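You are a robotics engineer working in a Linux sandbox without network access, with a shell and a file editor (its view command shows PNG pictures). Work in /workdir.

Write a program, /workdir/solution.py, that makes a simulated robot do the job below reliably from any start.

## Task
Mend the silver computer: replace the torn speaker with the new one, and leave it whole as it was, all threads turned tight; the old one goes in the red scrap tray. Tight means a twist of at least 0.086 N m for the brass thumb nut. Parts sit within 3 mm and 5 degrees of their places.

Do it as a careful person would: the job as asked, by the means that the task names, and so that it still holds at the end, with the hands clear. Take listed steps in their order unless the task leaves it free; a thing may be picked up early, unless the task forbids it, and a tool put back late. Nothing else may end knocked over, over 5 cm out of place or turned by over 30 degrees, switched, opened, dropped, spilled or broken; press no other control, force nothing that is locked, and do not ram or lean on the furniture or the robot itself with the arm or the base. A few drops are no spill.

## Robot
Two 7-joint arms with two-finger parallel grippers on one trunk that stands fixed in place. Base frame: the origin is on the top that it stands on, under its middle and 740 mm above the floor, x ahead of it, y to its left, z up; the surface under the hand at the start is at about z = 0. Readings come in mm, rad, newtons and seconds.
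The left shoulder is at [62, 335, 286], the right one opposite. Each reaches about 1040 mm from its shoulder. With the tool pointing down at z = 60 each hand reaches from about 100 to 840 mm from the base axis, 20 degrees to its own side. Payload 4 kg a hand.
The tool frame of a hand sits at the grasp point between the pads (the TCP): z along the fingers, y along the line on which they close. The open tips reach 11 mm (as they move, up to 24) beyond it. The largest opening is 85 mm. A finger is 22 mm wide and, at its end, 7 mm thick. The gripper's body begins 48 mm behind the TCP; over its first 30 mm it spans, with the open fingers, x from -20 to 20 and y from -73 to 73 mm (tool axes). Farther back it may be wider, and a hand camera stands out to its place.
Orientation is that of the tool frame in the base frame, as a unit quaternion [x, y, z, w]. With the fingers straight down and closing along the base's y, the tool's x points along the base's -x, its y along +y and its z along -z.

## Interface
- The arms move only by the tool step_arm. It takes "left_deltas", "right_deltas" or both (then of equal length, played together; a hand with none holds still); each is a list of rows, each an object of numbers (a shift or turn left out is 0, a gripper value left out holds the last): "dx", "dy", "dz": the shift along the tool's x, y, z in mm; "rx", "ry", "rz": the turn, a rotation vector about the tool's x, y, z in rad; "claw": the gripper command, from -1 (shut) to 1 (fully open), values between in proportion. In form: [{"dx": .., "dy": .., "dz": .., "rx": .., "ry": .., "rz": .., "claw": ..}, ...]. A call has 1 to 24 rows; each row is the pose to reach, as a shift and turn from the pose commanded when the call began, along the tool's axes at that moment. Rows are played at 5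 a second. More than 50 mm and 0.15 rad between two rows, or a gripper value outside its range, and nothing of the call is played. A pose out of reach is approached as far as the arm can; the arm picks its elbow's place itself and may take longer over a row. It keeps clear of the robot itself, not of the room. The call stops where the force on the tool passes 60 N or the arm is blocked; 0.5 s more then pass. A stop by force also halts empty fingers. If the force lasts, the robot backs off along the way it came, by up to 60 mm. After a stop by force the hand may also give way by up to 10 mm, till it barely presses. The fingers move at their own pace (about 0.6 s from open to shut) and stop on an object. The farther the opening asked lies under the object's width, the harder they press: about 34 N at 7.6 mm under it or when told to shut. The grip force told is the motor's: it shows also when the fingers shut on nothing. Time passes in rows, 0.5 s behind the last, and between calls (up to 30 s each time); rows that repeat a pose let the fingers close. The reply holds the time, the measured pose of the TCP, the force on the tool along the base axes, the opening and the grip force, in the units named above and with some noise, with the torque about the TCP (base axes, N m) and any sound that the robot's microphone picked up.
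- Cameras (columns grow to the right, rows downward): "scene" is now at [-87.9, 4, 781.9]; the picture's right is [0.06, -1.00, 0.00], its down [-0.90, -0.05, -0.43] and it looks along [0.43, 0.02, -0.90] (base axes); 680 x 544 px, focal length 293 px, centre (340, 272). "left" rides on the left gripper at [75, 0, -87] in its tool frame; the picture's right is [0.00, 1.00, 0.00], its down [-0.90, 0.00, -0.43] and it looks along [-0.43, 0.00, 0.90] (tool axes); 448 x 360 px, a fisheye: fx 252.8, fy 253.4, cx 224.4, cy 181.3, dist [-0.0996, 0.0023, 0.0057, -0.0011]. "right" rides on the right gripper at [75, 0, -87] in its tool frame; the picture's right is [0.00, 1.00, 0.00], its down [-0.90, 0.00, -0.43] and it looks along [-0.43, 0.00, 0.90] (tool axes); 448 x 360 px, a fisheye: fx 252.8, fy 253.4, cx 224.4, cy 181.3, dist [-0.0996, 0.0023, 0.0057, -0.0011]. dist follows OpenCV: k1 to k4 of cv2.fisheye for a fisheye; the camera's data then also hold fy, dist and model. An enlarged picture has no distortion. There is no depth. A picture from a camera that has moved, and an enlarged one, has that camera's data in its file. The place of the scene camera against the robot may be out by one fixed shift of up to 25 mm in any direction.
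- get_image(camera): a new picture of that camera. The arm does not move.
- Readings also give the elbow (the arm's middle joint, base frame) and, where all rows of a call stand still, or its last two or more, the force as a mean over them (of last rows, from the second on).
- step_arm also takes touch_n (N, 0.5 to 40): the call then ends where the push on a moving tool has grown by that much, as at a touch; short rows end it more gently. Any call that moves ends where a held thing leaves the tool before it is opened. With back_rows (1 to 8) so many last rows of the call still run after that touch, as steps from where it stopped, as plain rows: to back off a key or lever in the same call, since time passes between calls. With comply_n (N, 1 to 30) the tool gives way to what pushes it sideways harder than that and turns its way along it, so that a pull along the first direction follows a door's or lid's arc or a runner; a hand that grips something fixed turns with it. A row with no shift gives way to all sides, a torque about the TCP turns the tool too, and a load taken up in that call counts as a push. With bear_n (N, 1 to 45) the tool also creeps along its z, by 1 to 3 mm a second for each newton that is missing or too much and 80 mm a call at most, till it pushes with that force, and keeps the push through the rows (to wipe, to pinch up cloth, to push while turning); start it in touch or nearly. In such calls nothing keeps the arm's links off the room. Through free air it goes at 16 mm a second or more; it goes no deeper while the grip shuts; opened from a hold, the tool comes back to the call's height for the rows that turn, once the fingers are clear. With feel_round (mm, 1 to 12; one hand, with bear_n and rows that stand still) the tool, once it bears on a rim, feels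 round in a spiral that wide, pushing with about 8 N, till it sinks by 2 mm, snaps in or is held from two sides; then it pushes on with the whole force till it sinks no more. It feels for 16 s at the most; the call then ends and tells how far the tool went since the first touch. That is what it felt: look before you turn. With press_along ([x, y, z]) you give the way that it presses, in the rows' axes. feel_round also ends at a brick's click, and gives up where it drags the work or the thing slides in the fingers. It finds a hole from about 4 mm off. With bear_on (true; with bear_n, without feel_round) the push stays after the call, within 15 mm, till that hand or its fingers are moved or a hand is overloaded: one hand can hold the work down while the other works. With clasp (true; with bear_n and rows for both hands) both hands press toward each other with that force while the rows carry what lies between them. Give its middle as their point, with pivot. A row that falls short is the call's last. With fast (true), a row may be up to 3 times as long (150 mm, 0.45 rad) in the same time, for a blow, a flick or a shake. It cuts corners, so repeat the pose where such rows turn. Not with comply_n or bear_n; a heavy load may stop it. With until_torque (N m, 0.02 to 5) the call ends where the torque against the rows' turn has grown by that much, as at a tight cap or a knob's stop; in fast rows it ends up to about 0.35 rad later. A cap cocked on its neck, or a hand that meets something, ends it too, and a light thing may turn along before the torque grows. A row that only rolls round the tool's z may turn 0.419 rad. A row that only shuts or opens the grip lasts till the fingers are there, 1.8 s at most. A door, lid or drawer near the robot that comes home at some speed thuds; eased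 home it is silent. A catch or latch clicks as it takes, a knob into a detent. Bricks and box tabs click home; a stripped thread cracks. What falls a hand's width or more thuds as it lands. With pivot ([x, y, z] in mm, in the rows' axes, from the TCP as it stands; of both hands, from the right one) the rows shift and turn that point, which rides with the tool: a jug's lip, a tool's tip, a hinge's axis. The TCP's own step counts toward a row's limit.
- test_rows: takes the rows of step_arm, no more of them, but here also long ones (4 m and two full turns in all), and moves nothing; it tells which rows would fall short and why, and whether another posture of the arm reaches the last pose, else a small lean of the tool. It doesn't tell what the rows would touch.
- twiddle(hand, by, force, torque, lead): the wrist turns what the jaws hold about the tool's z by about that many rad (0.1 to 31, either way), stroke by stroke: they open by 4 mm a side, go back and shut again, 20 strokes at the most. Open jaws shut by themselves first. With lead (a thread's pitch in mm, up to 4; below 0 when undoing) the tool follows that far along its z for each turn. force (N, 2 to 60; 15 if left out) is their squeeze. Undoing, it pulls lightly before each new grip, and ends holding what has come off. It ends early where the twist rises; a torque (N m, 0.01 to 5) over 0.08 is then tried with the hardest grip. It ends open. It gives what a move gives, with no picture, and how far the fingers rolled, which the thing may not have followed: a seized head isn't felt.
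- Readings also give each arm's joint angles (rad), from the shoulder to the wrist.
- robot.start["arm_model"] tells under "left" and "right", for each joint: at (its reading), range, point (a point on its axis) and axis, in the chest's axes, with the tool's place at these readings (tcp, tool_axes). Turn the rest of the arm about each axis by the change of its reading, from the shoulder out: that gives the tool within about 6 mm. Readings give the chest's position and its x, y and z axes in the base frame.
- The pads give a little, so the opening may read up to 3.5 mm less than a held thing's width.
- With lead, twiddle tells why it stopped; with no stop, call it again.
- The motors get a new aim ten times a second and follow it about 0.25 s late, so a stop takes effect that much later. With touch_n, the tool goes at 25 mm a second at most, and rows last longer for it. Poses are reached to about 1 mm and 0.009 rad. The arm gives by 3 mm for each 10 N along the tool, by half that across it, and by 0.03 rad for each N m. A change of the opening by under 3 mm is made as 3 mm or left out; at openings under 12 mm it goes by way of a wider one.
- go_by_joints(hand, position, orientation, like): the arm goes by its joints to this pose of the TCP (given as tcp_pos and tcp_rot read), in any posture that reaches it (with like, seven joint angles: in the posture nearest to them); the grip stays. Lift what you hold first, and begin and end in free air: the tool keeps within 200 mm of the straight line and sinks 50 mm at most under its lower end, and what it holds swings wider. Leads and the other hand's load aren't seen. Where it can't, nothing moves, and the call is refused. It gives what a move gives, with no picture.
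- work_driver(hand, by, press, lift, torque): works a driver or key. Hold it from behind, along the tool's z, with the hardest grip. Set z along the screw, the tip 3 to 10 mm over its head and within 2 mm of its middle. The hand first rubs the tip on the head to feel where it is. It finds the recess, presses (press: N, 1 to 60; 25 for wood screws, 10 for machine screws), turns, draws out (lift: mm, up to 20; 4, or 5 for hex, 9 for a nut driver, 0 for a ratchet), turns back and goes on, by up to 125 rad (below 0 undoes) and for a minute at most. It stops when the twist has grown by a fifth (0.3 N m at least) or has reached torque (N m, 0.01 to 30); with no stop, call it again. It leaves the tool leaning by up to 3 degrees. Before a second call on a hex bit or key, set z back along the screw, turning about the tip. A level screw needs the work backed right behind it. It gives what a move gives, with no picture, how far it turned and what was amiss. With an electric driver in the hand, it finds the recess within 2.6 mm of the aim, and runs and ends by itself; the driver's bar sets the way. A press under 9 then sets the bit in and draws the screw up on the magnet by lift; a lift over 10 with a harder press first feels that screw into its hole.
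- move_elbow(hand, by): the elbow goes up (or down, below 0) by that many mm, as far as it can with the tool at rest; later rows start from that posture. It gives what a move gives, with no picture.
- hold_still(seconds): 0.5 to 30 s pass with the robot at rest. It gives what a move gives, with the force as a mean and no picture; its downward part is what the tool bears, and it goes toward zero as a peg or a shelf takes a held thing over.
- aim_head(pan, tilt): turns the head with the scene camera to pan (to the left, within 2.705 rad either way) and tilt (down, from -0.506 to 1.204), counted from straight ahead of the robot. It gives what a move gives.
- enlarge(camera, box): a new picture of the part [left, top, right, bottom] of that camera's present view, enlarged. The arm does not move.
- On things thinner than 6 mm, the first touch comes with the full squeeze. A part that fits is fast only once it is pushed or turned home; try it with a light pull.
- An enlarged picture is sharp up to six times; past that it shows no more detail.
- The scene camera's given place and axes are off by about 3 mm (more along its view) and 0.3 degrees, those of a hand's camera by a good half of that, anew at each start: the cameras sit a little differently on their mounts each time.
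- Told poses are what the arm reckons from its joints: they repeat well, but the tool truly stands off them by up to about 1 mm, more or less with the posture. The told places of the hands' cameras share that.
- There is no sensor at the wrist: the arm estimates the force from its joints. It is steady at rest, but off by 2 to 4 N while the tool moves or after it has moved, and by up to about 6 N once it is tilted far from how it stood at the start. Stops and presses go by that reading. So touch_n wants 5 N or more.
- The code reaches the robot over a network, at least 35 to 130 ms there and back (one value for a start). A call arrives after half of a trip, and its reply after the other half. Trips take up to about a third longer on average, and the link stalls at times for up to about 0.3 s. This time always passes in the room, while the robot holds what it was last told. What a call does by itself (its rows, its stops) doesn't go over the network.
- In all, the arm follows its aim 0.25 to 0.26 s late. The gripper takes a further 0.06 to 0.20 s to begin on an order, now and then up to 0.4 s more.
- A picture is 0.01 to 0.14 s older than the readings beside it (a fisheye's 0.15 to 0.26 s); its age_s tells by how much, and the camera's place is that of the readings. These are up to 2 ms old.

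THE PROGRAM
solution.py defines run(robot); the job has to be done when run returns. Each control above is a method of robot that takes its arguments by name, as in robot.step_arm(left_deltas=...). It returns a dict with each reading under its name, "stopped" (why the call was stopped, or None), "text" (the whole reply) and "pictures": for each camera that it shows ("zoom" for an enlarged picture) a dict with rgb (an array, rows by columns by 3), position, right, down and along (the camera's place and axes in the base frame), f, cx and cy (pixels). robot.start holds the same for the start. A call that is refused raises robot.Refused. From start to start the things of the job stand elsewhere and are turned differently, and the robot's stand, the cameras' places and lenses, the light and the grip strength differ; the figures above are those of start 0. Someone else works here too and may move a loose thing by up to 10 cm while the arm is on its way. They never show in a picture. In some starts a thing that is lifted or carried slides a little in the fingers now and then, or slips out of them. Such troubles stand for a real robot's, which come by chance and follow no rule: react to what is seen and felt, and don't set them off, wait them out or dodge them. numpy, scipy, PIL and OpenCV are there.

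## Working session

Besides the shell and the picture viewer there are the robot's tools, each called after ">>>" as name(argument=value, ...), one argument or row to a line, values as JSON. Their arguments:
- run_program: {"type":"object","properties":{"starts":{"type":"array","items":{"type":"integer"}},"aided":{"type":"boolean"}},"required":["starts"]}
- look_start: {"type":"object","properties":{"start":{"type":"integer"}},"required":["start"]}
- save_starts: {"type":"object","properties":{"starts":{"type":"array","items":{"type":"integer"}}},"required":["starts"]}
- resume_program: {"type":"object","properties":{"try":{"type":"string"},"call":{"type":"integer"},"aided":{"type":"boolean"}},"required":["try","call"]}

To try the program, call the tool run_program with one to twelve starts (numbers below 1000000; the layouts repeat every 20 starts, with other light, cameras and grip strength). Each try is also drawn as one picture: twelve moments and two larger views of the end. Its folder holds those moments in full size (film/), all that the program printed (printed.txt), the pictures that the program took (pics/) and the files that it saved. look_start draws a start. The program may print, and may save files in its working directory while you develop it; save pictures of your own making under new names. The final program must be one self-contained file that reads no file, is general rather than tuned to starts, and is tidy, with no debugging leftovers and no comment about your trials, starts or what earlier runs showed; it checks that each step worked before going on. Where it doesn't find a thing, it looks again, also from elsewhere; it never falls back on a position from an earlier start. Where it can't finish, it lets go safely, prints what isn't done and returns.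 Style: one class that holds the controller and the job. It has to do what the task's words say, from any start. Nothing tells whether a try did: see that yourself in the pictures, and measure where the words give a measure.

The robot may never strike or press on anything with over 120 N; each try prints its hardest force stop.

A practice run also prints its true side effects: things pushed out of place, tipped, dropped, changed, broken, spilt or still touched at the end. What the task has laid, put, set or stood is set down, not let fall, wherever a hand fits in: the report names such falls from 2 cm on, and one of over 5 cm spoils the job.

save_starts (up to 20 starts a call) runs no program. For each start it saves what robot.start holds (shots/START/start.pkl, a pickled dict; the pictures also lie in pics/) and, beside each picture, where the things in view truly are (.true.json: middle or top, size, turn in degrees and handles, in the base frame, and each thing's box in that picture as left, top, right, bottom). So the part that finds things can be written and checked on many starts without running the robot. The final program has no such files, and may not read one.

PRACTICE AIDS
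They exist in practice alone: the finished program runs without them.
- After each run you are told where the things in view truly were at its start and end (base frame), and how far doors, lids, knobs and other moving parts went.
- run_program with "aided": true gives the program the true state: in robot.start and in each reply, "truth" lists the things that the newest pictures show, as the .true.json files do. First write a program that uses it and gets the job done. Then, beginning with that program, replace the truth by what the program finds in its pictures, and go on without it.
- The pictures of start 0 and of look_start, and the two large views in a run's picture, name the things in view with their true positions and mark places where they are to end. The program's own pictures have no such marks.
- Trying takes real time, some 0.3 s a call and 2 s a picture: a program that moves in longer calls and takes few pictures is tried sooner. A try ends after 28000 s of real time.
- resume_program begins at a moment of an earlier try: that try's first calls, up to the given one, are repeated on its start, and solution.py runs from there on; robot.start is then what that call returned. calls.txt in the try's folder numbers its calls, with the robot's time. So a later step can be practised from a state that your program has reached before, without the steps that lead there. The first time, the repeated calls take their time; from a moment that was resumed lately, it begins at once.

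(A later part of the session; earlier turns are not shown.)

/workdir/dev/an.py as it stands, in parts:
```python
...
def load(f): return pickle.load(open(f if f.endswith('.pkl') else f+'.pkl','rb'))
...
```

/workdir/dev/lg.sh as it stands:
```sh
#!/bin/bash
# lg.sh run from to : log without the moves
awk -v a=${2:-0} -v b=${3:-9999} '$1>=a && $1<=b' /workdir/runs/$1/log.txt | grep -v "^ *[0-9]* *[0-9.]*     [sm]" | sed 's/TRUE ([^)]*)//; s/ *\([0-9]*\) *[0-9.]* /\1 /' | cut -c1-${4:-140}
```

```bash
cd /workdir; for r in runs/019_start*; do echo "== $r"; grep -n -B4 -A1 "left the tool" $r/log.txt | cut -c1-200; done
```

```text
== runs/019_start0
== runs/019_start1
== runs/019_start18
== runs/019_start4
166- 146  332.6     step_ right_d=1 (201.1,182.2,51.3 y179.8 t0.4) F [0.4, -3.0, 0.2] o 12.8 
167- 147  334.6     step_ right_d=7 touch_n=12 (200.5,182.8,63.8 y179.8 t0.3) F [0.7, -1.3, -1.6] o 12.8 
168- 148  335.7     step_ right_d=2 touch_n=15 (200.7,182.7,72.7 y179.8 t0.3) F [1.1, -1.0, -0.6] o 12.8 
169- 149  337.3     move_ hand=right by=100 (200.5,182.9,72.7 y179.8 t0.3) F [0.8, -0.5, -0.2] o 12.8 right hand out of reach, approached as far as the arm can: row 1
170: 150  342.1     step_ right_d=22 (539.9,-280.0,72.6 y179.8 t0.0) F [0.2, -0.4, -0.6] o 0.0 stopped in row 22 (right hand): the held thing left the tool; the commanded pose is now the measured one
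171- 150  342.1 !!!!! RuntimeError('the bracket slipped out of the fingers')
== runs/019_start5
211- 181  376.5   lower gap -0.3 off [-0.2 -0. ]
212- 182  378.2     step_ right_d=1 (443.1,-230.9,41.2 y-89.8 t0.5) F [-0.6, 1.8, 3.6] o 42.9 
213- 183  380.2     step_ right_d=7 touch_n=12 (443.5,-230.6,52.5 y-89.8 t0.5) F [1.4, 2.3, 1.5] o 42.9 
214- 184  381.7     step_ right_d=5 touch_n=15 (443.5,-230.9,73.4 y-89.8 t0.4) F [-0.1, 1.3, 0.8] o 42.9 
215: 185  383.1     step_ right_d=3 (443.9,-232.4,73.5 y-90.4 t2.8) F [-1.3, 0.3, 0.7] o 25.0 stopped in row 3 (right hand): the held thing left the tool; the commanded pose is now the measured one
216- 185  383.1 !!!!! RuntimeError('the right hand did not get where it was to go')
== runs/019_start6
170- 149  331.5     step_ right_d=1 (252.4,131.9,51.9 y179.9 t0.3) F [1.1, -1.7, 1.7] o 12.8 
171- 150  333.5     step_ right_d=7 touch_n=12 (251.8,132.5,63.5 y179.9 t0.3) F [0.7, 1.4, -0.7] o 12.8 
172- 151  334.4     step_ right_d=2 touch_n=15 (251.8,132.4,73.5 y179.9 t0.3) F [0.5, 0.5, -0.3] o 12.8 
173- 152  335.6     move_ hand=right by=100 (252.0,132.1,73.1 y179.9 t0.3) F [-0.3, -0.6, -0.3] o 12.8 right hand out of reach, approached as far as the arm can: row 1
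174: 153  338.4     step_ right_d=22 (447.6,-132.4,74.1 y179.9 t0.4) F [0.0, -0.4, 0.2] o 0.0 stopped in row 12 (right hand): the held thing left the tool; the commanded pose is now the measured one
175- 153  338.4 !!!!! RuntimeError('the bracket slipped out of the fingers')
--
329- 279  541.6   lower gap 0.5 off [0.6 0. ]
330- 280  542.6     step_ right_d=1 (595.6,-326.1,26.9 y180.0 t0.2) F [0.2, -0.5, -0.7] o 13.3 
331- 281  544.4     step_ right_d=6 touch_n=12 (595.7,-325.8,38.8 y180.0 t0.2) F [-0.3, -0.3, -0.5] o 13.3 
332- 282  546.3     step_ right_d=7 touch_n=15 (595.7,-325.2,73.3 y180.0 t0.2) F [-1.5, -0.6, -0.9] o 12.8 
333: 283  547.8     step_ right_d=22 (510.4,-211.0,72.9 y-180.0 t0.2) F [-0.7, -0.1, -1.1] o 0.0 stopped in row 6 (right hand): the held thing left the tool; the commanded pose is now the measured one
334- 283  547.8 !!!!! RuntimeError('the bracket slipped out of the fingers')
== runs/019_start8
207- 178  378.1     step_ right_d=8 touch_n=6 (286.0,-177.2,34.5 y168.4 t0.2) F [0.5, -0.3, 0.6] o 57.2 
208- 178  378.1   lower gap 0.2 off [0.2 0.1]
209- 179  379.8     step_ right_d=1 (286.1,-177.1,34.7 y168.4 t0.2) F [0.7, -0.1, 0.2] o 42.9 
210- 180  381.8     step_ right_d=7 touch_n=12 (285.4,-177.2,46.7 y168.4 t0.2) F [-0.2, -1.1, -0.8] o 40.7 
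211: 181  382.3     step_ right_d=6 touch_n=15 (285.6,-177.0,47.7 y168.4 t0.2) F [0.0, -1.2, -0.7] o 0.0 stopped in row 1 (right hand): the held thing left the tool; the commanded pose is now the meas
212- 181  382.3 !!!!! RuntimeError('the new speaker slipped out of the fingers')
--
328- 269  526.2     step_ right_d=22 (592.7,-331.6,71.9 y180.0 t0.3) F [0.2, 0.4, -2.0] o 12.8 
329- 270  526.2 v36 load bracket (592.2,-332.6,45.3 y-0.2 t0.4) seen 0.77 match 0.94 TRUE (593.0,-331.0,46.0 y-0.0 t0.0) tilt 0 ERR -0.8 -1.6 -0.7 -0.2
330- 270  526.2       in hand [-0.8 -1.4  0.1] [-0.5  0.7  0.1]
331- 271  528.2     step_ right_d=7 touch_n=8 (592.4,-332.0,37.6 y179.9 t0.8) F [-0.3, -0.4, 1.5] o 9.9 
332: 272  528.7     step_ right_d=12 touch_n=6 (592.4,-331.9,38.1 y179.9 t0.7) F [-0.2, -0.4, 1.6] o 0.0 stopped in row 1 (right hand): the held thing left the tool; the commanded pose is now the meas
333- 272  528.7 !!!!! RuntimeError('the bracket slipped out of the fingers')
== runs/019_start9
```

```bash
cd /workdir; dev/lg.sh 019_start4 150 200 170 | head -50; echo; dev/lg.sh 019_start5 185 240 170 | head -50; echo; dev/lg.sh 019_start6 153 215 170 | head -40;  echo; dev/lg.sh 019_start6 283 340 170 | head -40
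```

```text
150 !!!!! RuntimeError('the bracket slipped out of the fingers')
153 v18 spot bracket NOT FOUND  tilt 0 ERR -1.2 0.0 8.0 -0.2
155 v19 sight bracket (538.2,-276.6,6.2 y-0.3 t0.1) seen 1.00 match 0.59  tilt 0 ERR -1.8 3.4 6.2 -0.3
155 !!!!! RuntimeError('the bracket was not where it had been')
158 v20 spot bracket (539.1,-279.4,-0.2 y-0.5 t0.0) seen 1.00 match 0.80  tilt 0 ERR -0.9 0.6 -0.2 -0.5
161   lower gap -0.1 off [-0.1 -0.1]
162 !!!!! RuntimeError('the fingers did not close on the bracket')
166 v21 sight bracket (503.4,-312.5,7.0 y-0.3 t0.6) seen 1.00 match 0.74  tilt 0 ERR -0.6 5.5 7.0 -0.3
168 v22 spot bracket (503.2,-317.0,-0.2 y-0.6 t0.0) seen 1.00 match 0.84  tilt 0 ERR -0.8 1.0 -0.2 -0.6
171   lower gap -0.3 off [0.  0.2]
176 v23 load bracket (539.5,-277.9,46.6 y-0.7 t0.4) seen 0.78 match 0.85  tilt 1 ERR -0.6 1.1 0.6 -0.7
176       in hand [ 1.3  1.4 -0.2] [0.2 0.7 0.2]
178   lower gap 0.3 off [1.  0.2]
182 v24 spot bracket (538.1,-277.4,-0.2 y-0.2 t0.0) seen 1.00 match 0.88  tilt 0 ERR -0.9 0.6 -0.2 -0.2
182 ===== scrap torn speaker real 535
184 v25 spot computer (200.0,183.2,-0.1 y-0.4 t0.1) seen 0.76 match 0.85  tilt 0 ERR 0.0 2.2 -0.1 -0.4
186   lower gap 0.6 off [0.4 0.4]
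191 v26 load torn speaker (377.8,-37.1,44.1 y-0.5 t0.2) seen 0.87 match 0.91  tilt 1 ERR -0.2 0.9 0.1 -0.5
191       in hand [-1.6  0.7  1.2] [0.2 0.4 0.3]
191 v26 spot scrap tray (385.5,-25.5,8.8 y-0.3 t0.1) seen 0.50 match 0.66  tilt 0 ERR -0.5 65.5 0.8 -0.3
194   lower gap 1.5 off [ 0.4 -0.1]
198 v27 spot torn speaker NOT FOUND  tilt 10 ERR 1.9 -0.5 9.8 -1.2
200 v28 sight torn speaker (377.2,-24.7,15.2 y-0.6 t0.7) seen 1.00 match 0.70  tilt 10 ERR -0.8 0.3 12.2 -1.6
200 !!!!! RuntimeError('the torn speaker did not stay where it was put')

185 !!!!! RuntimeError('the right hand did not get where it was to go')
186 !!!!! RuntimeError('the torn speaker slipped out of the fingers')
189 v25 spot torn speaker NOT FOUND  tilt 0 ERR -6.0 0.7 -5.8 -12.9
191 v26 sight torn speaker (436.0,-190.4,10.1 y12.5 t0.3) seen 1.00 match 0.75  tilt 0 ERR -1.0 -0.4 -1.9 -0.5
191 !!!!! RuntimeError('the torn speaker was not where it had been')
194 v27 spot torn speaker (435.7,-189.7,12.4 y12.6 t0.6) seen 1.00 match 0.76  tilt 0 ERR -1.2 0.3 0.4 -0.4
196   lower gap 6.9 off [0.5 0.5]
196 !!!!! RuntimeError('the fingers met something on the way to the torn speaker')
200 v28 sight torn speaker (435.5,-190.6,10.0 y12.5 t0.4) seen 1.00 match 0.74  tilt 0 ERR -1.5 -0.6 -2.0 -0.5
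202 v29 spot torn speaker (436.0,-190.2,10.9 y12.7 t0.4) seen 1.00 match 0.72  tilt 0 ERR -1.0 -0.2 -1.1 -0.3
204   lower gap 7.1 off [0.7 0.1]
204 !!!!! RuntimeError('the fingers met something on the way to the torn speaker')
208 v30 sight torn speaker (435.5,-190.3,10.1 y12.7 t0.4) seen 1.00 match 0.75  tilt 0 ERR -1.5 -0.3 -1.9 -0.3
210 v31 spot torn speaker (435.8,-189.9,11.5 y12.7 t0.5) seen 1.00 match 0.79  tilt 0 ERR -1.2 0.1 -0.5 -0.3
212   lower gap 7.1 off [0.7 0.7]
212 !!!!! RuntimeError('the fingers met something on the way to the torn speaker')
213 ===== rest real 564

153 !!!!! RuntimeError('the bracket slipped out of the fingers')
156 v18 spot bracket NOT FOUND  tilt 10 ERR 29.8 -44.2 -4.0 -0.1
158 v19 sight bracket (438.9,-257.2,9.0 y-0.1 t0.1) seen 1.00 match 0.76  tilt 10 ERR 17.9 -169.2 -3.0 0.9
158 !!!!! RuntimeError('the bracket was not where it had been')
161 v20 spot bracket NOT FOUND  tilt 10 ERR 16.9 -169.2 -3.0 0.9
163 v21 sight bracket (387.2,-201.1,7.5 y89.5 t0.3) seen 1.00 match 0.58  tilt 10 ERR -34.8 -113.1 -4.5 -89.5
163 !!!!! RuntimeError('the bracket was not where it had been')
166 v22 spot bracket (387.6,-200.4,7.9 y90.2 t0.0) seen 1.00 match 0.64  tilt 10 ERR -34.4 -112.4 -4.1 -88.8
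168   lower gap 0.9 off [0.6 0.4]
169 !!!!! RuntimeError('the fingers did not close on the bracket')
173 v23 sight bracket (429.8,-84.5,8.6 y177.8 t0.3) seen 1.00 match 0.76  tilt 10 ERR 0.8 3.5 -3.4 -2.2
175 v24 spot bracket NOT FOUND  tilt 10 ERR 0.8 3.5 -3.4 -2.2
177 v25 sight bracket (392.8,-175.1,9.5 y89.7 t1.1) seen 1.00 match 0.66  tilt 10 ERR -36.2 -87.1 -2.5 89.7
177 !!!!! RuntimeError('the bracket was not where it had been')
180 v26 spot bracket (392.7,-186.7,12.2 y90.1 t1.2) seen 1.00 match 0.61  tilt 10 ERR -36.2 -98.7 0.2 -89.9
183   lower gap -0.1 off [-0.2  0.1]
184 !!!!! RuntimeError('the fingers did not close on the bracket')
188 v27 sight bracket (434.9,-85.8,10.3 y178.7 t0.3) seen 1.00 match 0.82  tilt 10 ERR -0.1 2.2 -1.7 -1.3
190 v28 spot bracket (437.7,-87.2,24.0 y-179.8 t0.5) seen 1.00 match 0.65  tilt 10 ERR 2.7 0.8 12.0 0.2
193   lower gap -0.1 off [-0.4 -0.1]
200 v29 load bracket (595.0,-327.3,40.9 y0.4 t8.0) seen 0.79 match 0.84  tilt 9 ERR -0.6 1.7 5.9 0.4
200       in hand [-2.7  0.9  6.4] [ 0.1  8.1 -0.3]
203   lower gap -2.8 off [ 0.5 -0. ]
207 v30 spot bracket (595.3,-326.2,-0.2 y-0.2 t0.0) seen 1.00 match 0.85  tilt 0 ERR 0.3 1.8 -0.2 -0.2
207 ===== scrap torn speaker real 602
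210 v31 spot computer (251.5,132.8,-0.0 y-0.2 t0.0) seen 0.75 match 0.85  tilt 0 ERR 0.5 1.8 -0.0 -0.2
212   lower gap -0.0 off [0.  0.2]

283 !!!!! RuntimeError('the bracket slipped out of the fingers')
286 v45 spot bracket NOT FOUND  tilt 12 ERR -29.1 39.9 -9.0 4.0
288 v46 sight bracket (539.4,-257.8,3.7 y2.1 t0.4) seen 1.00 match 0.57  tilt 12 ERR 0.4 -6.8 -5.3 6.1
288 !!!!! RuntimeError('the bracket was not where it had been')
291 v47 spot bracket (544.8,-250.1,22.1 y-4.2 t1.0) seen 1.00 match 0.52  tilt 12 ERR 5.9 0.9 13.1 -0.2
294   lower gap -0.0 off [ 0.5 -0.3]
299 v48 load bracket (245.3,133.5,40.0 y-0.1 t7.5) seen 0.75 match 0.81  tilt 9 ERR -0.1 1.5 5.0 -0.1
299       in hand [-4.2  1.   6.7] [ 0.1 -7.7  0.3]
299 v48 spot computer (251.6,132.1,-0.0 y0.1 t0.0) seen 0.71 match 0.75  tilt 0 ERR 0.6 1.1 -0.0 0.1
301   lower gap 5.6 off [0.4 0.7]
303   lower gap 5.5 off [-0.4  0.5]
305   lower gap 5.4 off [-0.1  0.4]
307   lower gap 5.2 off [0.1 0.1]
309   lower gap 5.3 off [0.2 0.5]
314 v49 load bracket (596.4,-324.7,41.8 y0.5 t2.0) seen 0.79 match 0.80  tilt 2 ERR 1.2 1.3 -3.2 -0.5
314       in hand [-4.9  0.9  6.5] [ 0.  -6.1  0.1]
317   lower gap -3.1 off [0.6 0.2]
321 v50 spot bracket (594.5,-326.0,-0.1 y0.1 t0.0) seen 1.00 match 0.85  tilt 0 ERR 0.5 1.0 -0.1 0.1
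321 !!!!! RuntimeError('the bracket does not go into its seat')
324 v51 spot bracket (594.7,-326.1,-0.2 y0.0 t0.0) seen 1.00 match 0.84  tilt 0 ERR 0.7 0.9 -0.2 0.0
326   lower gap -0.2 off [-0.8 -0. ]
331 v52 load bracket (250.8,133.3,46.3 y0.2 t0.8) seen 0.77 match 0.76  tilt 0 ERR 0.8 1.2 0.3 0.2
331       in hand [-2.7  1.  -0. ] [ 0.2  0.7 -0.1]
331 v52 spot computer (251.3,132.6,-0.3 y0.1 t0.0) seen 0.70 match 0.78  tilt 0 ERR 0.3 1.6 -0.3 0.1
334   lower gap 9.6 off [-0.  1.]
336   lower gap 10.1 off [0.2 0.9]
338   lower gap 9.3 off [-0.9 -0.4]
340   lower gap 9.7 off [0.8 0.6]
```

```bash
cd /workdir; cat runs/019_start*/log.txt | grep -o "\(stopped in\|sound\|heard\|right hand\|left hand\).*" | sed 's/[0-9.]\+/N/g' | sort | uniq -c | sort -rn | head -40; grep -n "pop\|snap" runs/019_start8/log.txt | cut -c1-260; python3 - <<'E'
import pickle,numpy as np
s=pickle.load(open('shots/0/start.pkl','rb'))
for h in ('left','right'):
    m=s['arm_model'][h]
    print(h,{k:(v if k!='joints' else [np.degrees(j['range']).round() for j in v]) for k,v in m.items()})
for i in range(20):
    s=pickle.load(open(f'shots/{i}/start.pkl','rb'))
    print(i,np.round(s['left_tcp_pos']),np.degrees(s['left_joint angles']).round(),np.round(s['right_tcp_pos']),np.degrees(s['right_joint angles']).round())
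E
```

```text
    113 stopped in row N (right hand): TOUCH now l
     76 stopped in row N (right hand): TOUCH now 
     33 right hand out of reach, approached as far as the arm can: row N
     19 heard: pop
      8 left hand out of reach, approached as far as the arm can: row N
      7 left hand did not get where it was to go')
      6 stopped in row N (right hand): the held thing left the tool; the commanded pose is now the measured one
      6 left hand out of reach, approached as far as the arm can: row N (row N: joint N at its end (N is at the should
      6 heard: snap|stopped in row N (right hand): TOUCH now 
      3 stopped in row N (right hand): the torque grew by the amount asked; the commanded pose is now the measured one
      3 stopped in row N (right hand): the arm was blocked (upper arm on something outside); the commanded pose is now
      3 stopped in row N (left hand): TOUCH now l
      2 right hand out of reach, approached as far as the arm can: row N|hardest press of base, trunk or arm so far: N N|stops so far: N
      2 right hand did not get where it was to go')
      2 heard: snap|hardest press of base, trunk or arm so far: N N|stops so far: N|stopped in row N (right hand): TOUCH now 
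      1 stopped in row N (right hand): the torque grew by the amount asked; the commanded pose is now the measured on
      1 right hand out of reach, approached as far as the arm can: row N|the right upper arm leant on something, up to N N|hardest press of base, trunk or arm so far: N N|stops so far: N
      1 left hand out of reach, approached as far as the arm can: row N (row N: joint N at its end (N is at the shou
      1 heard: snap|stopped in row N (right hand): TOUCH now l
      1 heard: snap
25:  20   40.1     step_ right_d=7 touch_n=12 (287.6,183.2,64.2 y-90.2 t0.0) F [-0.5, 0.3, -1.4] o 31.9 heard: pop
45:  36   68.2     step_ right_d=7 touch_n=12 (266.9,80.0,55.4 y-90.0 t0.1) F [0.3, 1.0, -0.5] o 56.8 heard: pop
518: 423 1013.2     step_ right_d=19 touch_n=26 (267.6,78.2,43.0 y-89.4 t0.4) F [0.4, 3.4, 0.7] o 57.2 heard: snap|stopped in row 16 (right hand): TOUCH now 
541: 440 1049.5     step_ right_d=19 touch_n=36 (288.0,180.2,50.1 y-89.6 t0.8) F [-5.2, -9.6, 31.2] o 31.9 heard: snap
553: 450 1062.4     step_ right_d=1 (288.5,178.2,49.2 y-89.4 t0.3) F [1.3, -0.3, 1.2] o 31.9 heard: pop
563: 457 1074.5     step_ right_d=19 touch_n=26 (288.1,178.8,49.6 y-89.6 t0.6) F [-0.9, -0.8, 2.3] o 31.9 heard: snap|stopped in row 17 (right hand): TOUCH now 
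564: 458 1075.5     step_ right_d=1 (288.0,177.8,49.5 y-89.6 t0.5) F [0.2, -0.1, 1.6] o 42.0 heard: pop
left {'at': [0.45658, 0.54646, 0.86621, 1.35542, -0.41172, 1.42227, -2.7468], 'range': [[-3.05433, 3.05433], [-2.19911, 2.19911], [-3.05433, 3.05433], [0.03491, 2.53073], [-3.05433, 3.05433], [-2.04204, 2.04204], [-3.05433, 3.05433]], 'point': [[60.0, 330.0, -128.3], [62.4, 334.8, 0.0], [163.3, 292.4, 179.8], [263.4, 238.6, 357.0], [455.6, 312.4, 324.0], [552.4, 352.6, 308.5], [552.7, 352.6, 141.1]], 'axis': [[0.0, 0.0, -1.0], [0.4408, 0.8976, 0.0], [0.4665, -0.2291, 0.8544], [-0.2987, 0.8683, 0.3959], [0.9131, 0.3807, -0.1462], [-0.3849, 0.923, 0.0], [0.0017, 0.0007, -1.0]], 'slides': [False, False, False, False, False, False, False], 'tcp': [553.0, 352.7, -1.0], 'tool_axes': [[-1.0, -0.0003, -0.0017], [-0.0003, 1.0, 0.0007], [0.0017, 0.0007, -1.0]]}
right {'at': [0.04538, 0.39794, -0.63792, 1.55474, 0.24522, 1.26868, 2.42322], 'range': [[-3.05433, 3.05433], [-2.19911, 2.19911], [-3.05433, 3.05433], [0.03491, 2.53073], [-3.05433, 3.05433], [-2.04204, 2.04204], [-3.05433, 3.05433]], 'point': [[60.0, -330.0, -128.3], [60.2, -335.4, 0.0], [142.0, -338.0, 194.0], [219.7, -329.4, 389.4], [365.8, -193.4, 329.1], [441.8, -126.7, 297.7], [442.0, -126.6, 130.2]], 'axis': [[0.0, 0.0, 1.0], [-0.0453, 0.999, 0.0], [-0.3871, -0.0176, -0.9219], [-0.5848, 0.7776, 0.2308], [-0.719, -0.6287, 0.2964], [-0.6585, 0.7526, -0.0011], [-0.0016, 0.0001, 1.0]], 'slides': [False, False, False, False, False, False, False], 'tcp': [442.2, -126.6, -11.8], 'tool_axes': [[-1.0, -0.0006, -0.0016], [-0.0006, 1.0, -0.0001], [0.0016, -0.0001, -1.0]]}
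0 [553. 353. 285.] [  26.   31.   50.   78.  -24.   81. -157.] [ 442. -126.  274.] [  3.  23. -37.  89.  14.  73. 139.]
1 [380. 260. 350.] [123. -33.  73.  98.  31.  93. 128.] [ 446. -112.  329.] [ 10.  21. -29.  80.  10.  82. 142.]
2 [391. 243. 293.] [-45.  29. -88. 101.  30.  79. 131.] [ 504. -204.  273.] [-16.  31. -52.  83.  25.  77. 143.]
3 [438. 321. 287.] [-49.  26. -72.  96.  25.  76. 152.] [370. -70. 347.] [ 30.  13. -12.  84.   3.  83. 137.]
4 [495. 499. 249.] [   7.   28.   43.   87.  -20.   72. -140.] [376.  -9. 349.] [ 46.  19.   1.  76.  -0.  85. 135.]
5 [504. 203. 261.] [-17.  33. -55.  85.  27.  76. 140.] [ 496. -221.  259.] [-17.  29. -49.  87.  23.  74. 145.]
6 [417. 198. 283.] [-25.  21. -61.  97.  20.  73. 139.] [ 436. -146.  251.] [ -1.  22. -37.  95.  14.  68. 140.]
7 [394. 237. 342.] [-44.  34. -98.  93.  34.  92. 125.] [ 445. -117.  330.] [  9.  20. -29.  80.  10.  82. 142.]
8 [463. 284. 261.] [-41.  51. -96.  95.  50.  91. 123.] [366. -88. 330.] [ 22.  12. -20.  89.   4.  79. 137.]
9 [462. 287. 282.] [-42.  47. -95.  93.  47.  92. 127.] [ 445. -117.  313.] [  6.  22. -34.  82.  12.  80. 140.]
10 [401. 226. 298.] [-23.  12. -49.  99.  10.  73. 153.] [ 508. -195.  254.] [-13.  32. -49.  85.  25.  75. 142.]
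11 [478. 418. 279.] [  14.   20.   37.   91.  -12.   73. -156.] [456. -58. 273.] [ 25.  26. -15.  80.   7.  75. 140.]
12 [480. 255. 272.] [-11.  21. -29.  91.  10.  72. 160.] [536. -93. 255.] [ 10.  36. -30.  71.  18.  78. 141.]
13 [407. 215. 283.] [-36.  28. -80.  99.  28.  77. 131.] [366. -86. 348.] [ 25.  12. -17.  86.   4.  82. 138.]
14 [415. 199. 267.] [-25.  23. -62.  99.  21.  71. 138.] [ 446. -111.  300.] [  7.  23. -33.  83.  12.  78. 139.]
15 [498. 217. 251.] [-12.  28. -41.  88.  19.  71. 149.] [ 482. -252.  320.] [-33.  34. -76.  83.  33.  88. 138.]
16 [412. 203. 350.] [-33.  23. -77.  88.  23.  87. 136.] [ 445. -113.  309.] [  5.  23. -36.  82.  13.  79. 139.]
17 [412. 354. 345.] [ -60.   39. -102.   92.   38.   96.  140.] [456. -55. 248.] [ 21.  28. -21.  83.  10.  71. 137.]
18 [441. 131. 330.] [  6.  19. -30.  82.  10.  82. 143.] [ 482. -252.  251.] [-28.  30. -59.  92.  27.  73. 144.]
19 [431. 158. 338.] [ -4.  17. -39.  84.  11.  82. 145.] [ 432. -157.  310.] [ -7.  20. -44.  88.  14.  78. 142.]
```

```bash
cd /workdir; dev/lf.sh 019_start8 385 430 210; cat dev/lf.sh
```

```text
385 R5 touch_n=6 (300.3,128.6,56.4 y69.6 t0.5) F [-0.4, 0.7, 1.0] o 14.1 stopped in row 3 (right hand): TOUCH now l
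386 R1 (300.3,128.6,56.4 y70.0 t0.5) F [0.8, 3.8, -0.2] o 14.1 
387 R1 (300.4,128.5,56.3 y69.9 t0.5) F [-0.5, -0.1, 1.2] o 24.0 
388 R1 (299.3,126.0,56.1 y69.9 t0.3) F [0.1, 0.8, 0.9] o 24.0 
389 R14 (300.3,125.2,56.4 y30.3 t0.2) F [-0.3, 0.7, 0.7] o 24.0 
390 R1 (298.6,126.8,57.2 y30.3 t0.3) F [-2.1, 1.5, -0.2] o 14.1 
391 R14 until_t=0.2 (299.4,126.8,57.0 y70.0 t0.2) F [0.5, 1.8, 0.4] o 14.1 
392 R1 (299.4,125.1,56.4 y70.0 t0.2) F [0.1, 1.0, -0.3] o 24.0 
393 R1 (299.6,125.1,55.4 y70.0 t0.2) F [0.4, -0.1, 0.5] o 24.0 
394 R14 (300.3,125.6,56.2 y30.3 t0.2) F [0.0, 0.4, 0.6] o 24.0 
395 R1 (298.5,126.8,56.1 y30.3 t0.2) F [-1.2, 2.7, 0.5] o 14.1 
396 R14 until_t=0.2 (299.6,126.3,55.4 y69.9 t0.2) F [0.8, 1.7, -0.9] o 14.1 
397 R1 (299.7,125.4,56.1 y69.9 t0.2) F [-0.2, 0.3, 0.0] o 24.0 
398 R1 (299.9,125.5,55.0 y69.9 t0.2) F [-1.1, 0.8, 1.1] o 24.0 
399 R14 (300.3,125.2,55.5 y30.1 t0.1) F [-1.8, 0.0, -0.5] o 24.0 
400 R1 (299.1,126.9,55.3 y30.0 t0.2) F [0.7, 2.7, 0.8] o 14.1 
401 R14 until_t=0.2 (299.0,128.0,55.2 y-16.3 t0.4) F [2.1, -1.8, 0.8] o 14.1 stopped in row 3 (right hand): the torque grew by the amount asked; the commanded pose is now the measured one
402 R1 (299.0,128.0,55.1 y-16.6 t0.3) F [1.7, -0.1, -0.4] o 24.0 
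402 ===== tighten far thumb nut real 1164
403 twidd hand=right by=14 lead=0.7 force=18 torque=0.14 (300.5,128.3,54.6 y80.7 t0.7) F [0.8, -0.2, -0.2] o 22.0 fingers rolled: 13.998|strokes: 5
404 twidd hand=right by=14 lead=0.7 force=18 torque=0.14 (300.0,127.9,53.7 y129.7 t1.1) F [0.0, 0.2, -0.4] o 22.0 fingers rolled: 8.447|strokes: 5|stopped: the twist at the wrist rose to the torque asked for
405 twidd hand=right by=14 lead=0.7 force=18 torque=0.14 (300.1,128.0,53.6 y104.1 t1.0) F [0.5, -0.8, 1.4] o 22.0 fingers rolled: 0.192|strokes: 2|stopped: the twist at the wrist rose to the torque asked for
406 R4 touch_n=15 (300.0,128.0,73.4 y104.1 t1.0) F [0.0, -0.1, -0.9] o 22.0 
407 R3 (300.1,127.9,73.0 y104.0 t1.0) F [-0.1, 0.0, -0.9] o 22.0 
407 ===== fit guard real 1367
408 move_ hand=right by=100 (300.2,128.1,73.2 y104.0 t1.0) F [0.5, -1.8, -0.3] o 22.0 right hand out of reach, approached as far as the arm can: row 1
409 R22 (575.9,-201.7,73.1 y-96.9 t0.2) F [-0.1, -1.7, -0.3] o 73.7 
410 R3 (588.4,-216.4,73.4 y-89.8 t0.2) F [-0.1, 0.7, 2.1] o 73.7 
411 v48 spot guard (588.2,-237.5,0.1 y0.1 t0.0) seen 1.00 match 0.89 TRUE (588.0,-236.0,0.0 y-0.0 t0.0) tilt 0 ERR 0.2 -1.5 0.1 0.1
412 R8 touch_n=8 (589.1,-216.8,38.2 y-89.8 t0.2) F [-1.7, 0.0, 1.6] o 73.7 
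413 R9 touch_n=6 (588.3,-216.5,26.2 y-89.8 t0.2) F [0.0, 0.2, 1.6] o 73.7 
413 lower gap 0.3 off [0.1 0.8]
414 R1 (588.3,-216.5,26.2 y-89.8 t0.2) F [0.0, 0.2, 1.8] o 57.2 
415 R7 touch_n=12 (588.6,-217.0,38.1 y-89.8 t0.2) F [-0.6, -1.0, -1.4] o 57.2 
416 R7 touch_n=15 (588.7,-217.4,73.7 y-89.8 t0.2) F [0.0, 0.1, -0.3] o 57.2 
417 move_ hand=right by=100 (588.7,-216.9,73.6 y-89.8 t0.2) F [-0.1, -0.1, 0.1] o 57.2 right hand out of reach, approached as far as the arm can: row 1
418 R17 (267.4,79.0,73.1 y-89.4 t0.4) F [1.4, -0.8, 0.0] o 57.2 
419 v49 load guard (267.7,58.4,46.9 y0.6 t0.9) seen 0.69 match 0.88 TRUE (267.0,59.0,46.0 y-0.0 t0.0) tilt 1 ERR 0.8 -0.7 0.9 0.6
419 in hand [ 0.4 -0.9  0.2] [0.2 0.6 0. ]
419 v49 spot computer (252.3,125.8,0.2 y0.6 t0.1) seen 0.65 match 0.78 TRUE (252.0,128.0,0.0 y-0.0 t0.0) tilt 0 ERR 0.3 -2.2 0.2 0.6
420 R3 (268.6,76.4,73.3 y-89.4 t0.6) F [0.6, 0.2, 0.1] o 57.2 
421 R4 touch_n=10 (268.4,77.1,55.7 y-89.4 t0.5) F [-1.6, -0.1, 0.3] o 57.2 
422 R11 touch_n=8 (268.0,77.9,44.6 y-89.4 t0.5) F [-0.3, 4.4, 1.2] o 57.2 stopped in row 11 (right hand): TOUCH now 
422 lower gap 1.4 off [-0.8  0.9]
423 R19 touch_n=26 (267.6,78.2,43.0 y-89.4 t0.4) F [0.4, 3.4, 0.7] o 57.2 heard: snap|stopped in row 16 (right hand): TOUCH now 
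424 R1 (269.2,76.7,42.7 y-89.4 t0.6) F [2.4, 0.2, 0.7] o 69.3 
425 R7 touch_n=15 (268.8,77.7,73.2 y-89.4 t0.6) F [-1.8, 0.4, -0.2] o 69.3 
426 R3 (268.7,77.5,72.7 y-89.4 t0.6) F [-1.9, 0.3, -0.1] o 69.3 
427 v50 spot guard (268.0,57.8,17.1 y0.6 t0.2) seen 1.00 match 0.81 TRUE (268.0,59.0,17.0 y-0.0 t0.0) tilt 0 ERR -0.0 -1.1 0.1 0.6
427 v50 spot computer (252.3,126.1,0.1 y0.6 t0.1) seen 0.84 match 0.68 TRUE (252.0,128.0,0.0 y-0.0 t0.0) tilt 0 ERR 0.3 -1.9 0.1 0.6
427 ===== fit link real 1405
428 R18 (487.6,-317.1,73.6 y-90.3 t0.4) F [-0.8, 0.3, -0.2] o 46.0 
429 v51 spot link (487.3,-316.6,-0.2 y0.9 t0.0) seen 1.00 match 0.98 TRUE (488.0,-316.0,0.0 y1.0 t0.0) tilt 0 ERR -0.7 -0.6 -0.2 -0.1
430 R8 touch_n=8 (487.6,-317.0,37.4 y-89.4 t0.3) F [-0.8, -0.8, 1.1] o 46.0 
#!/bin/bash
# lf.sh run from to : the full log
awk -v a=${2:-0} -v b=${3:-9999} '$1>=a && $1<=b' /workdir/runs/$1/log.txt | sed 's/ *\([0-9]*\) *[0-9.]* */\1 /; s/step_ right_d=/R/; s/step_ left_de=/L/' | cut -c1-${4:-170}
```

```bash
cd /workdir; dev/lf.sh 019_start8 431 470 200; grep -h -m2 -o "TOUCH now.*" runs/019_start8/log.txt; grep -n "touch" runs/019_start8/calls.txt | head -3
```

```text
431 R9 touch_n=6 (487.5,-316.8,26.0 y-89.4 t0.3) F [0.9, -1.0, 1.3] o 46.0 
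431 lower gap 0.7 off [ 0.2 -0.2]
432 R1 (487.4,-316.8,25.6 y-88.9 t0.3) F [-0.2, 0.1, -0.9] o 31.9 
433 R7 touch_n=12 (487.7,-316.7,38.1 y-88.9 t0.3) F [-0.5, 1.3, -0.6] o 31.9 
434 R8 touch_n=15 (487.4,-317.0,72.9 y-88.9 t0.3) F [1.6, 0.4, 0.0] o 31.9 
435 R20 (287.6,179.2,72.4 y-89.5 t0.1) F [1.3, -1.4, 0.3] o 31.9 
436 v52 load link (289.1,179.3,46.6 y0.4 t1.3) seen 0.69 match 1.00 TRUE (288.0,180.0,47.0 y1.0 t0.0) tilt 1 ERR 1.1 -0.8 -0.4 -0.6
436 in hand [0.7 0.  0.4] [0.  1.3 0. ]
436 v52 spot computer (252.7,126.4,0.0 y0.5 t0.1) seen 0.37 match 0.79 TRUE (252.0,128.0,0.0 y-0.0 t0.0) tilt 0 ERR 0.7 -1.6 0.0 0.5
437 R2 touch_n=10 (288.3,178.6,62.7 y-89.5 t1.1) F [-0.4, 0.0, 1.8] o 31.9 
438 R10 touch_n=8 (288.1,179.6,52.4 y-89.5 t1.0) F [-1.3, -1.1, 6.6] o 31.9 
438 lower gap 1.1 off [-0.2  0.7]
439 R19 touch_n=26 (288.1,179.9,51.4 y-89.5 t1.1) F [-0.8, 0.1, 4.0] o 31.9 stopped in row 17 (right hand): TOUCH now 
440 R19 touch_n=36 (288.0,180.2,50.1 y-89.6 t0.8) F [-5.2, -9.6, 31.2] o 31.9 heard: snap
441 R1 (288.3,179.8,50.0 y-89.6 t0.8) F [0.4, -0.1, 1.0] o 42.0 
442 R5 touch_n=15 (288.6,180.2,46.7 y-89.6 t0.8) F [0.0, -0.4, 2.5] o 41.6 stopped in row 2 (right hand): TOUCH now l
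442 !!!!! RuntimeError('the hand is caught')
443 R1 (288.5,179.0,46.4 y-89.6 t1.4) F [0.4, 0.6, 0.6] o 51.7 
444 R6 touch_n=15 (288.6,179.6,72.8 y-89.6 t1.3) F [1.2, -2.2, -0.7] o 51.7 
445 R3 (288.3,180.4,72.9 y-89.4 t0.3) F [2.1, 0.5, 0.2] o 45.5 
446 v53 spot link (288.5,178.8,24.4 y0.5 t0.5) seen 1.00 match 1.00 TRUE (288.0,180.0,26.0 y-0.0 t0.0) tilt 0 ERR 0.5 -1.2 -1.6 0.5
447 R3 (288.3,178.4,72.6 y-89.4 t0.3) F [1.0, 0.0, -0.6] o 46.0 
448 R3 touch_n=8 (288.9,178.5,61.3 y-89.4 t0.3) F [-0.2, -0.9, 2.5] o 45.5 
449 R8 touch_n=6 (289.1,177.4,49.2 y-89.4 t0.3) F [-0.3, 0.1, 1.1] o 45.5 
449 lower gap -0.7 off [ 0.6 -1.2]
450 R1 (288.5,178.2,49.2 y-89.4 t0.3) F [1.3, -0.3, 1.2] o 31.9 heard: pop
451 R7 touch_n=12 (288.4,178.4,61.7 y-89.4 t0.2) F [0.7, -0.2, -1.9] o 31.9 
452 R3 touch_n=15 (288.7,177.9,73.3 y-89.4 t0.2) F [-1.9, 0.1, -1.2] o 31.9 
453 R3 (288.7,179.0,73.0 y-89.4 t0.2) F [-0.3, 0.8, 0.2] o 31.9 
454 v54 load link (290.0,179.5,48.1 y1.0 t0.3) seen 0.69 match 1.00 TRUE (289.0,181.0,50.0 y1.0 t0.0) tilt 0 ERR 1.1 -1.5 -1.9 -0.0
454 in hand [ 1.7  0.1 -0.7] [ 0.2 -0.4 -0.3]
454 v54 spot computer (252.8,126.9,0.0 y0.6 t0.1) seen 0.38 match 0.77 TRUE (252.0,128.0,0.0 y-0.0 t0.0) tilt 0 ERR 0.8 -1.1 0.0 0.6
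455 R3 touch_n=10 (288.5,178.3,61.0 y-89.7 t0.5) F [-1.4, -0.9, 1.4] o 31.9 
456 R10 touch_n=8 (288.5,178.6,50.3 y-89.7 t0.6) F [-2.1, -1.3, 6.5] o 31.9 
456 lower gap 0.2 off [0.2 0.2]
457 R19 touch_n=26 (288.1,178.8,49.6 y-89.6 t0.6) F [-0.9, -0.8, 2.3] o 31.9 heard: snap|stopped in row 17 (right hand): TOUCH now 
458 R1 (288.0,177.8,49.5 y-89.6 t0.5) F [0.2, -0.1, 1.6] o 42.0 heard: pop
459 R5 touch_n=15 (288.2,178.4,73.0 y-89.7 t0.6) F [0.4, -0.3, -0.3] o 42.0 
460 R3 (288.0,178.5,72.6 y-89.6 t0.5) F [0.4, -0.4, -0.3] o 42.0 
461 v55 spot link (288.3,179.8,26.7 y1.0 t0.1) seen 1.00 match 0.98 TRUE (288.0,181.0,27.0 y-0.0 t0.0) tilt 0 ERR 0.3 -1.2 -0.3 1.0
461 v55 spot computer (252.6,126.7,0.1 y0.6 t0.1) seen 0.44 match 0.74 TRUE (252.0,128.0,0.0 y-0.0 t0.0) tilt 0 ERR 0.6 -1.3 0.1 0.6
461 ===== rest real 1473
462 R4 (287.8,178.7,130.1 y-89.6 t0.5) F [1.3, 1.5, 1.1] o 42.0 
463 R20 (519.0,-280.3,221.1 y-90.0 t0.3) F [-0.6, 1.4, 1.2] o 42.0 
TOUCH now 
TOUCH now 
```

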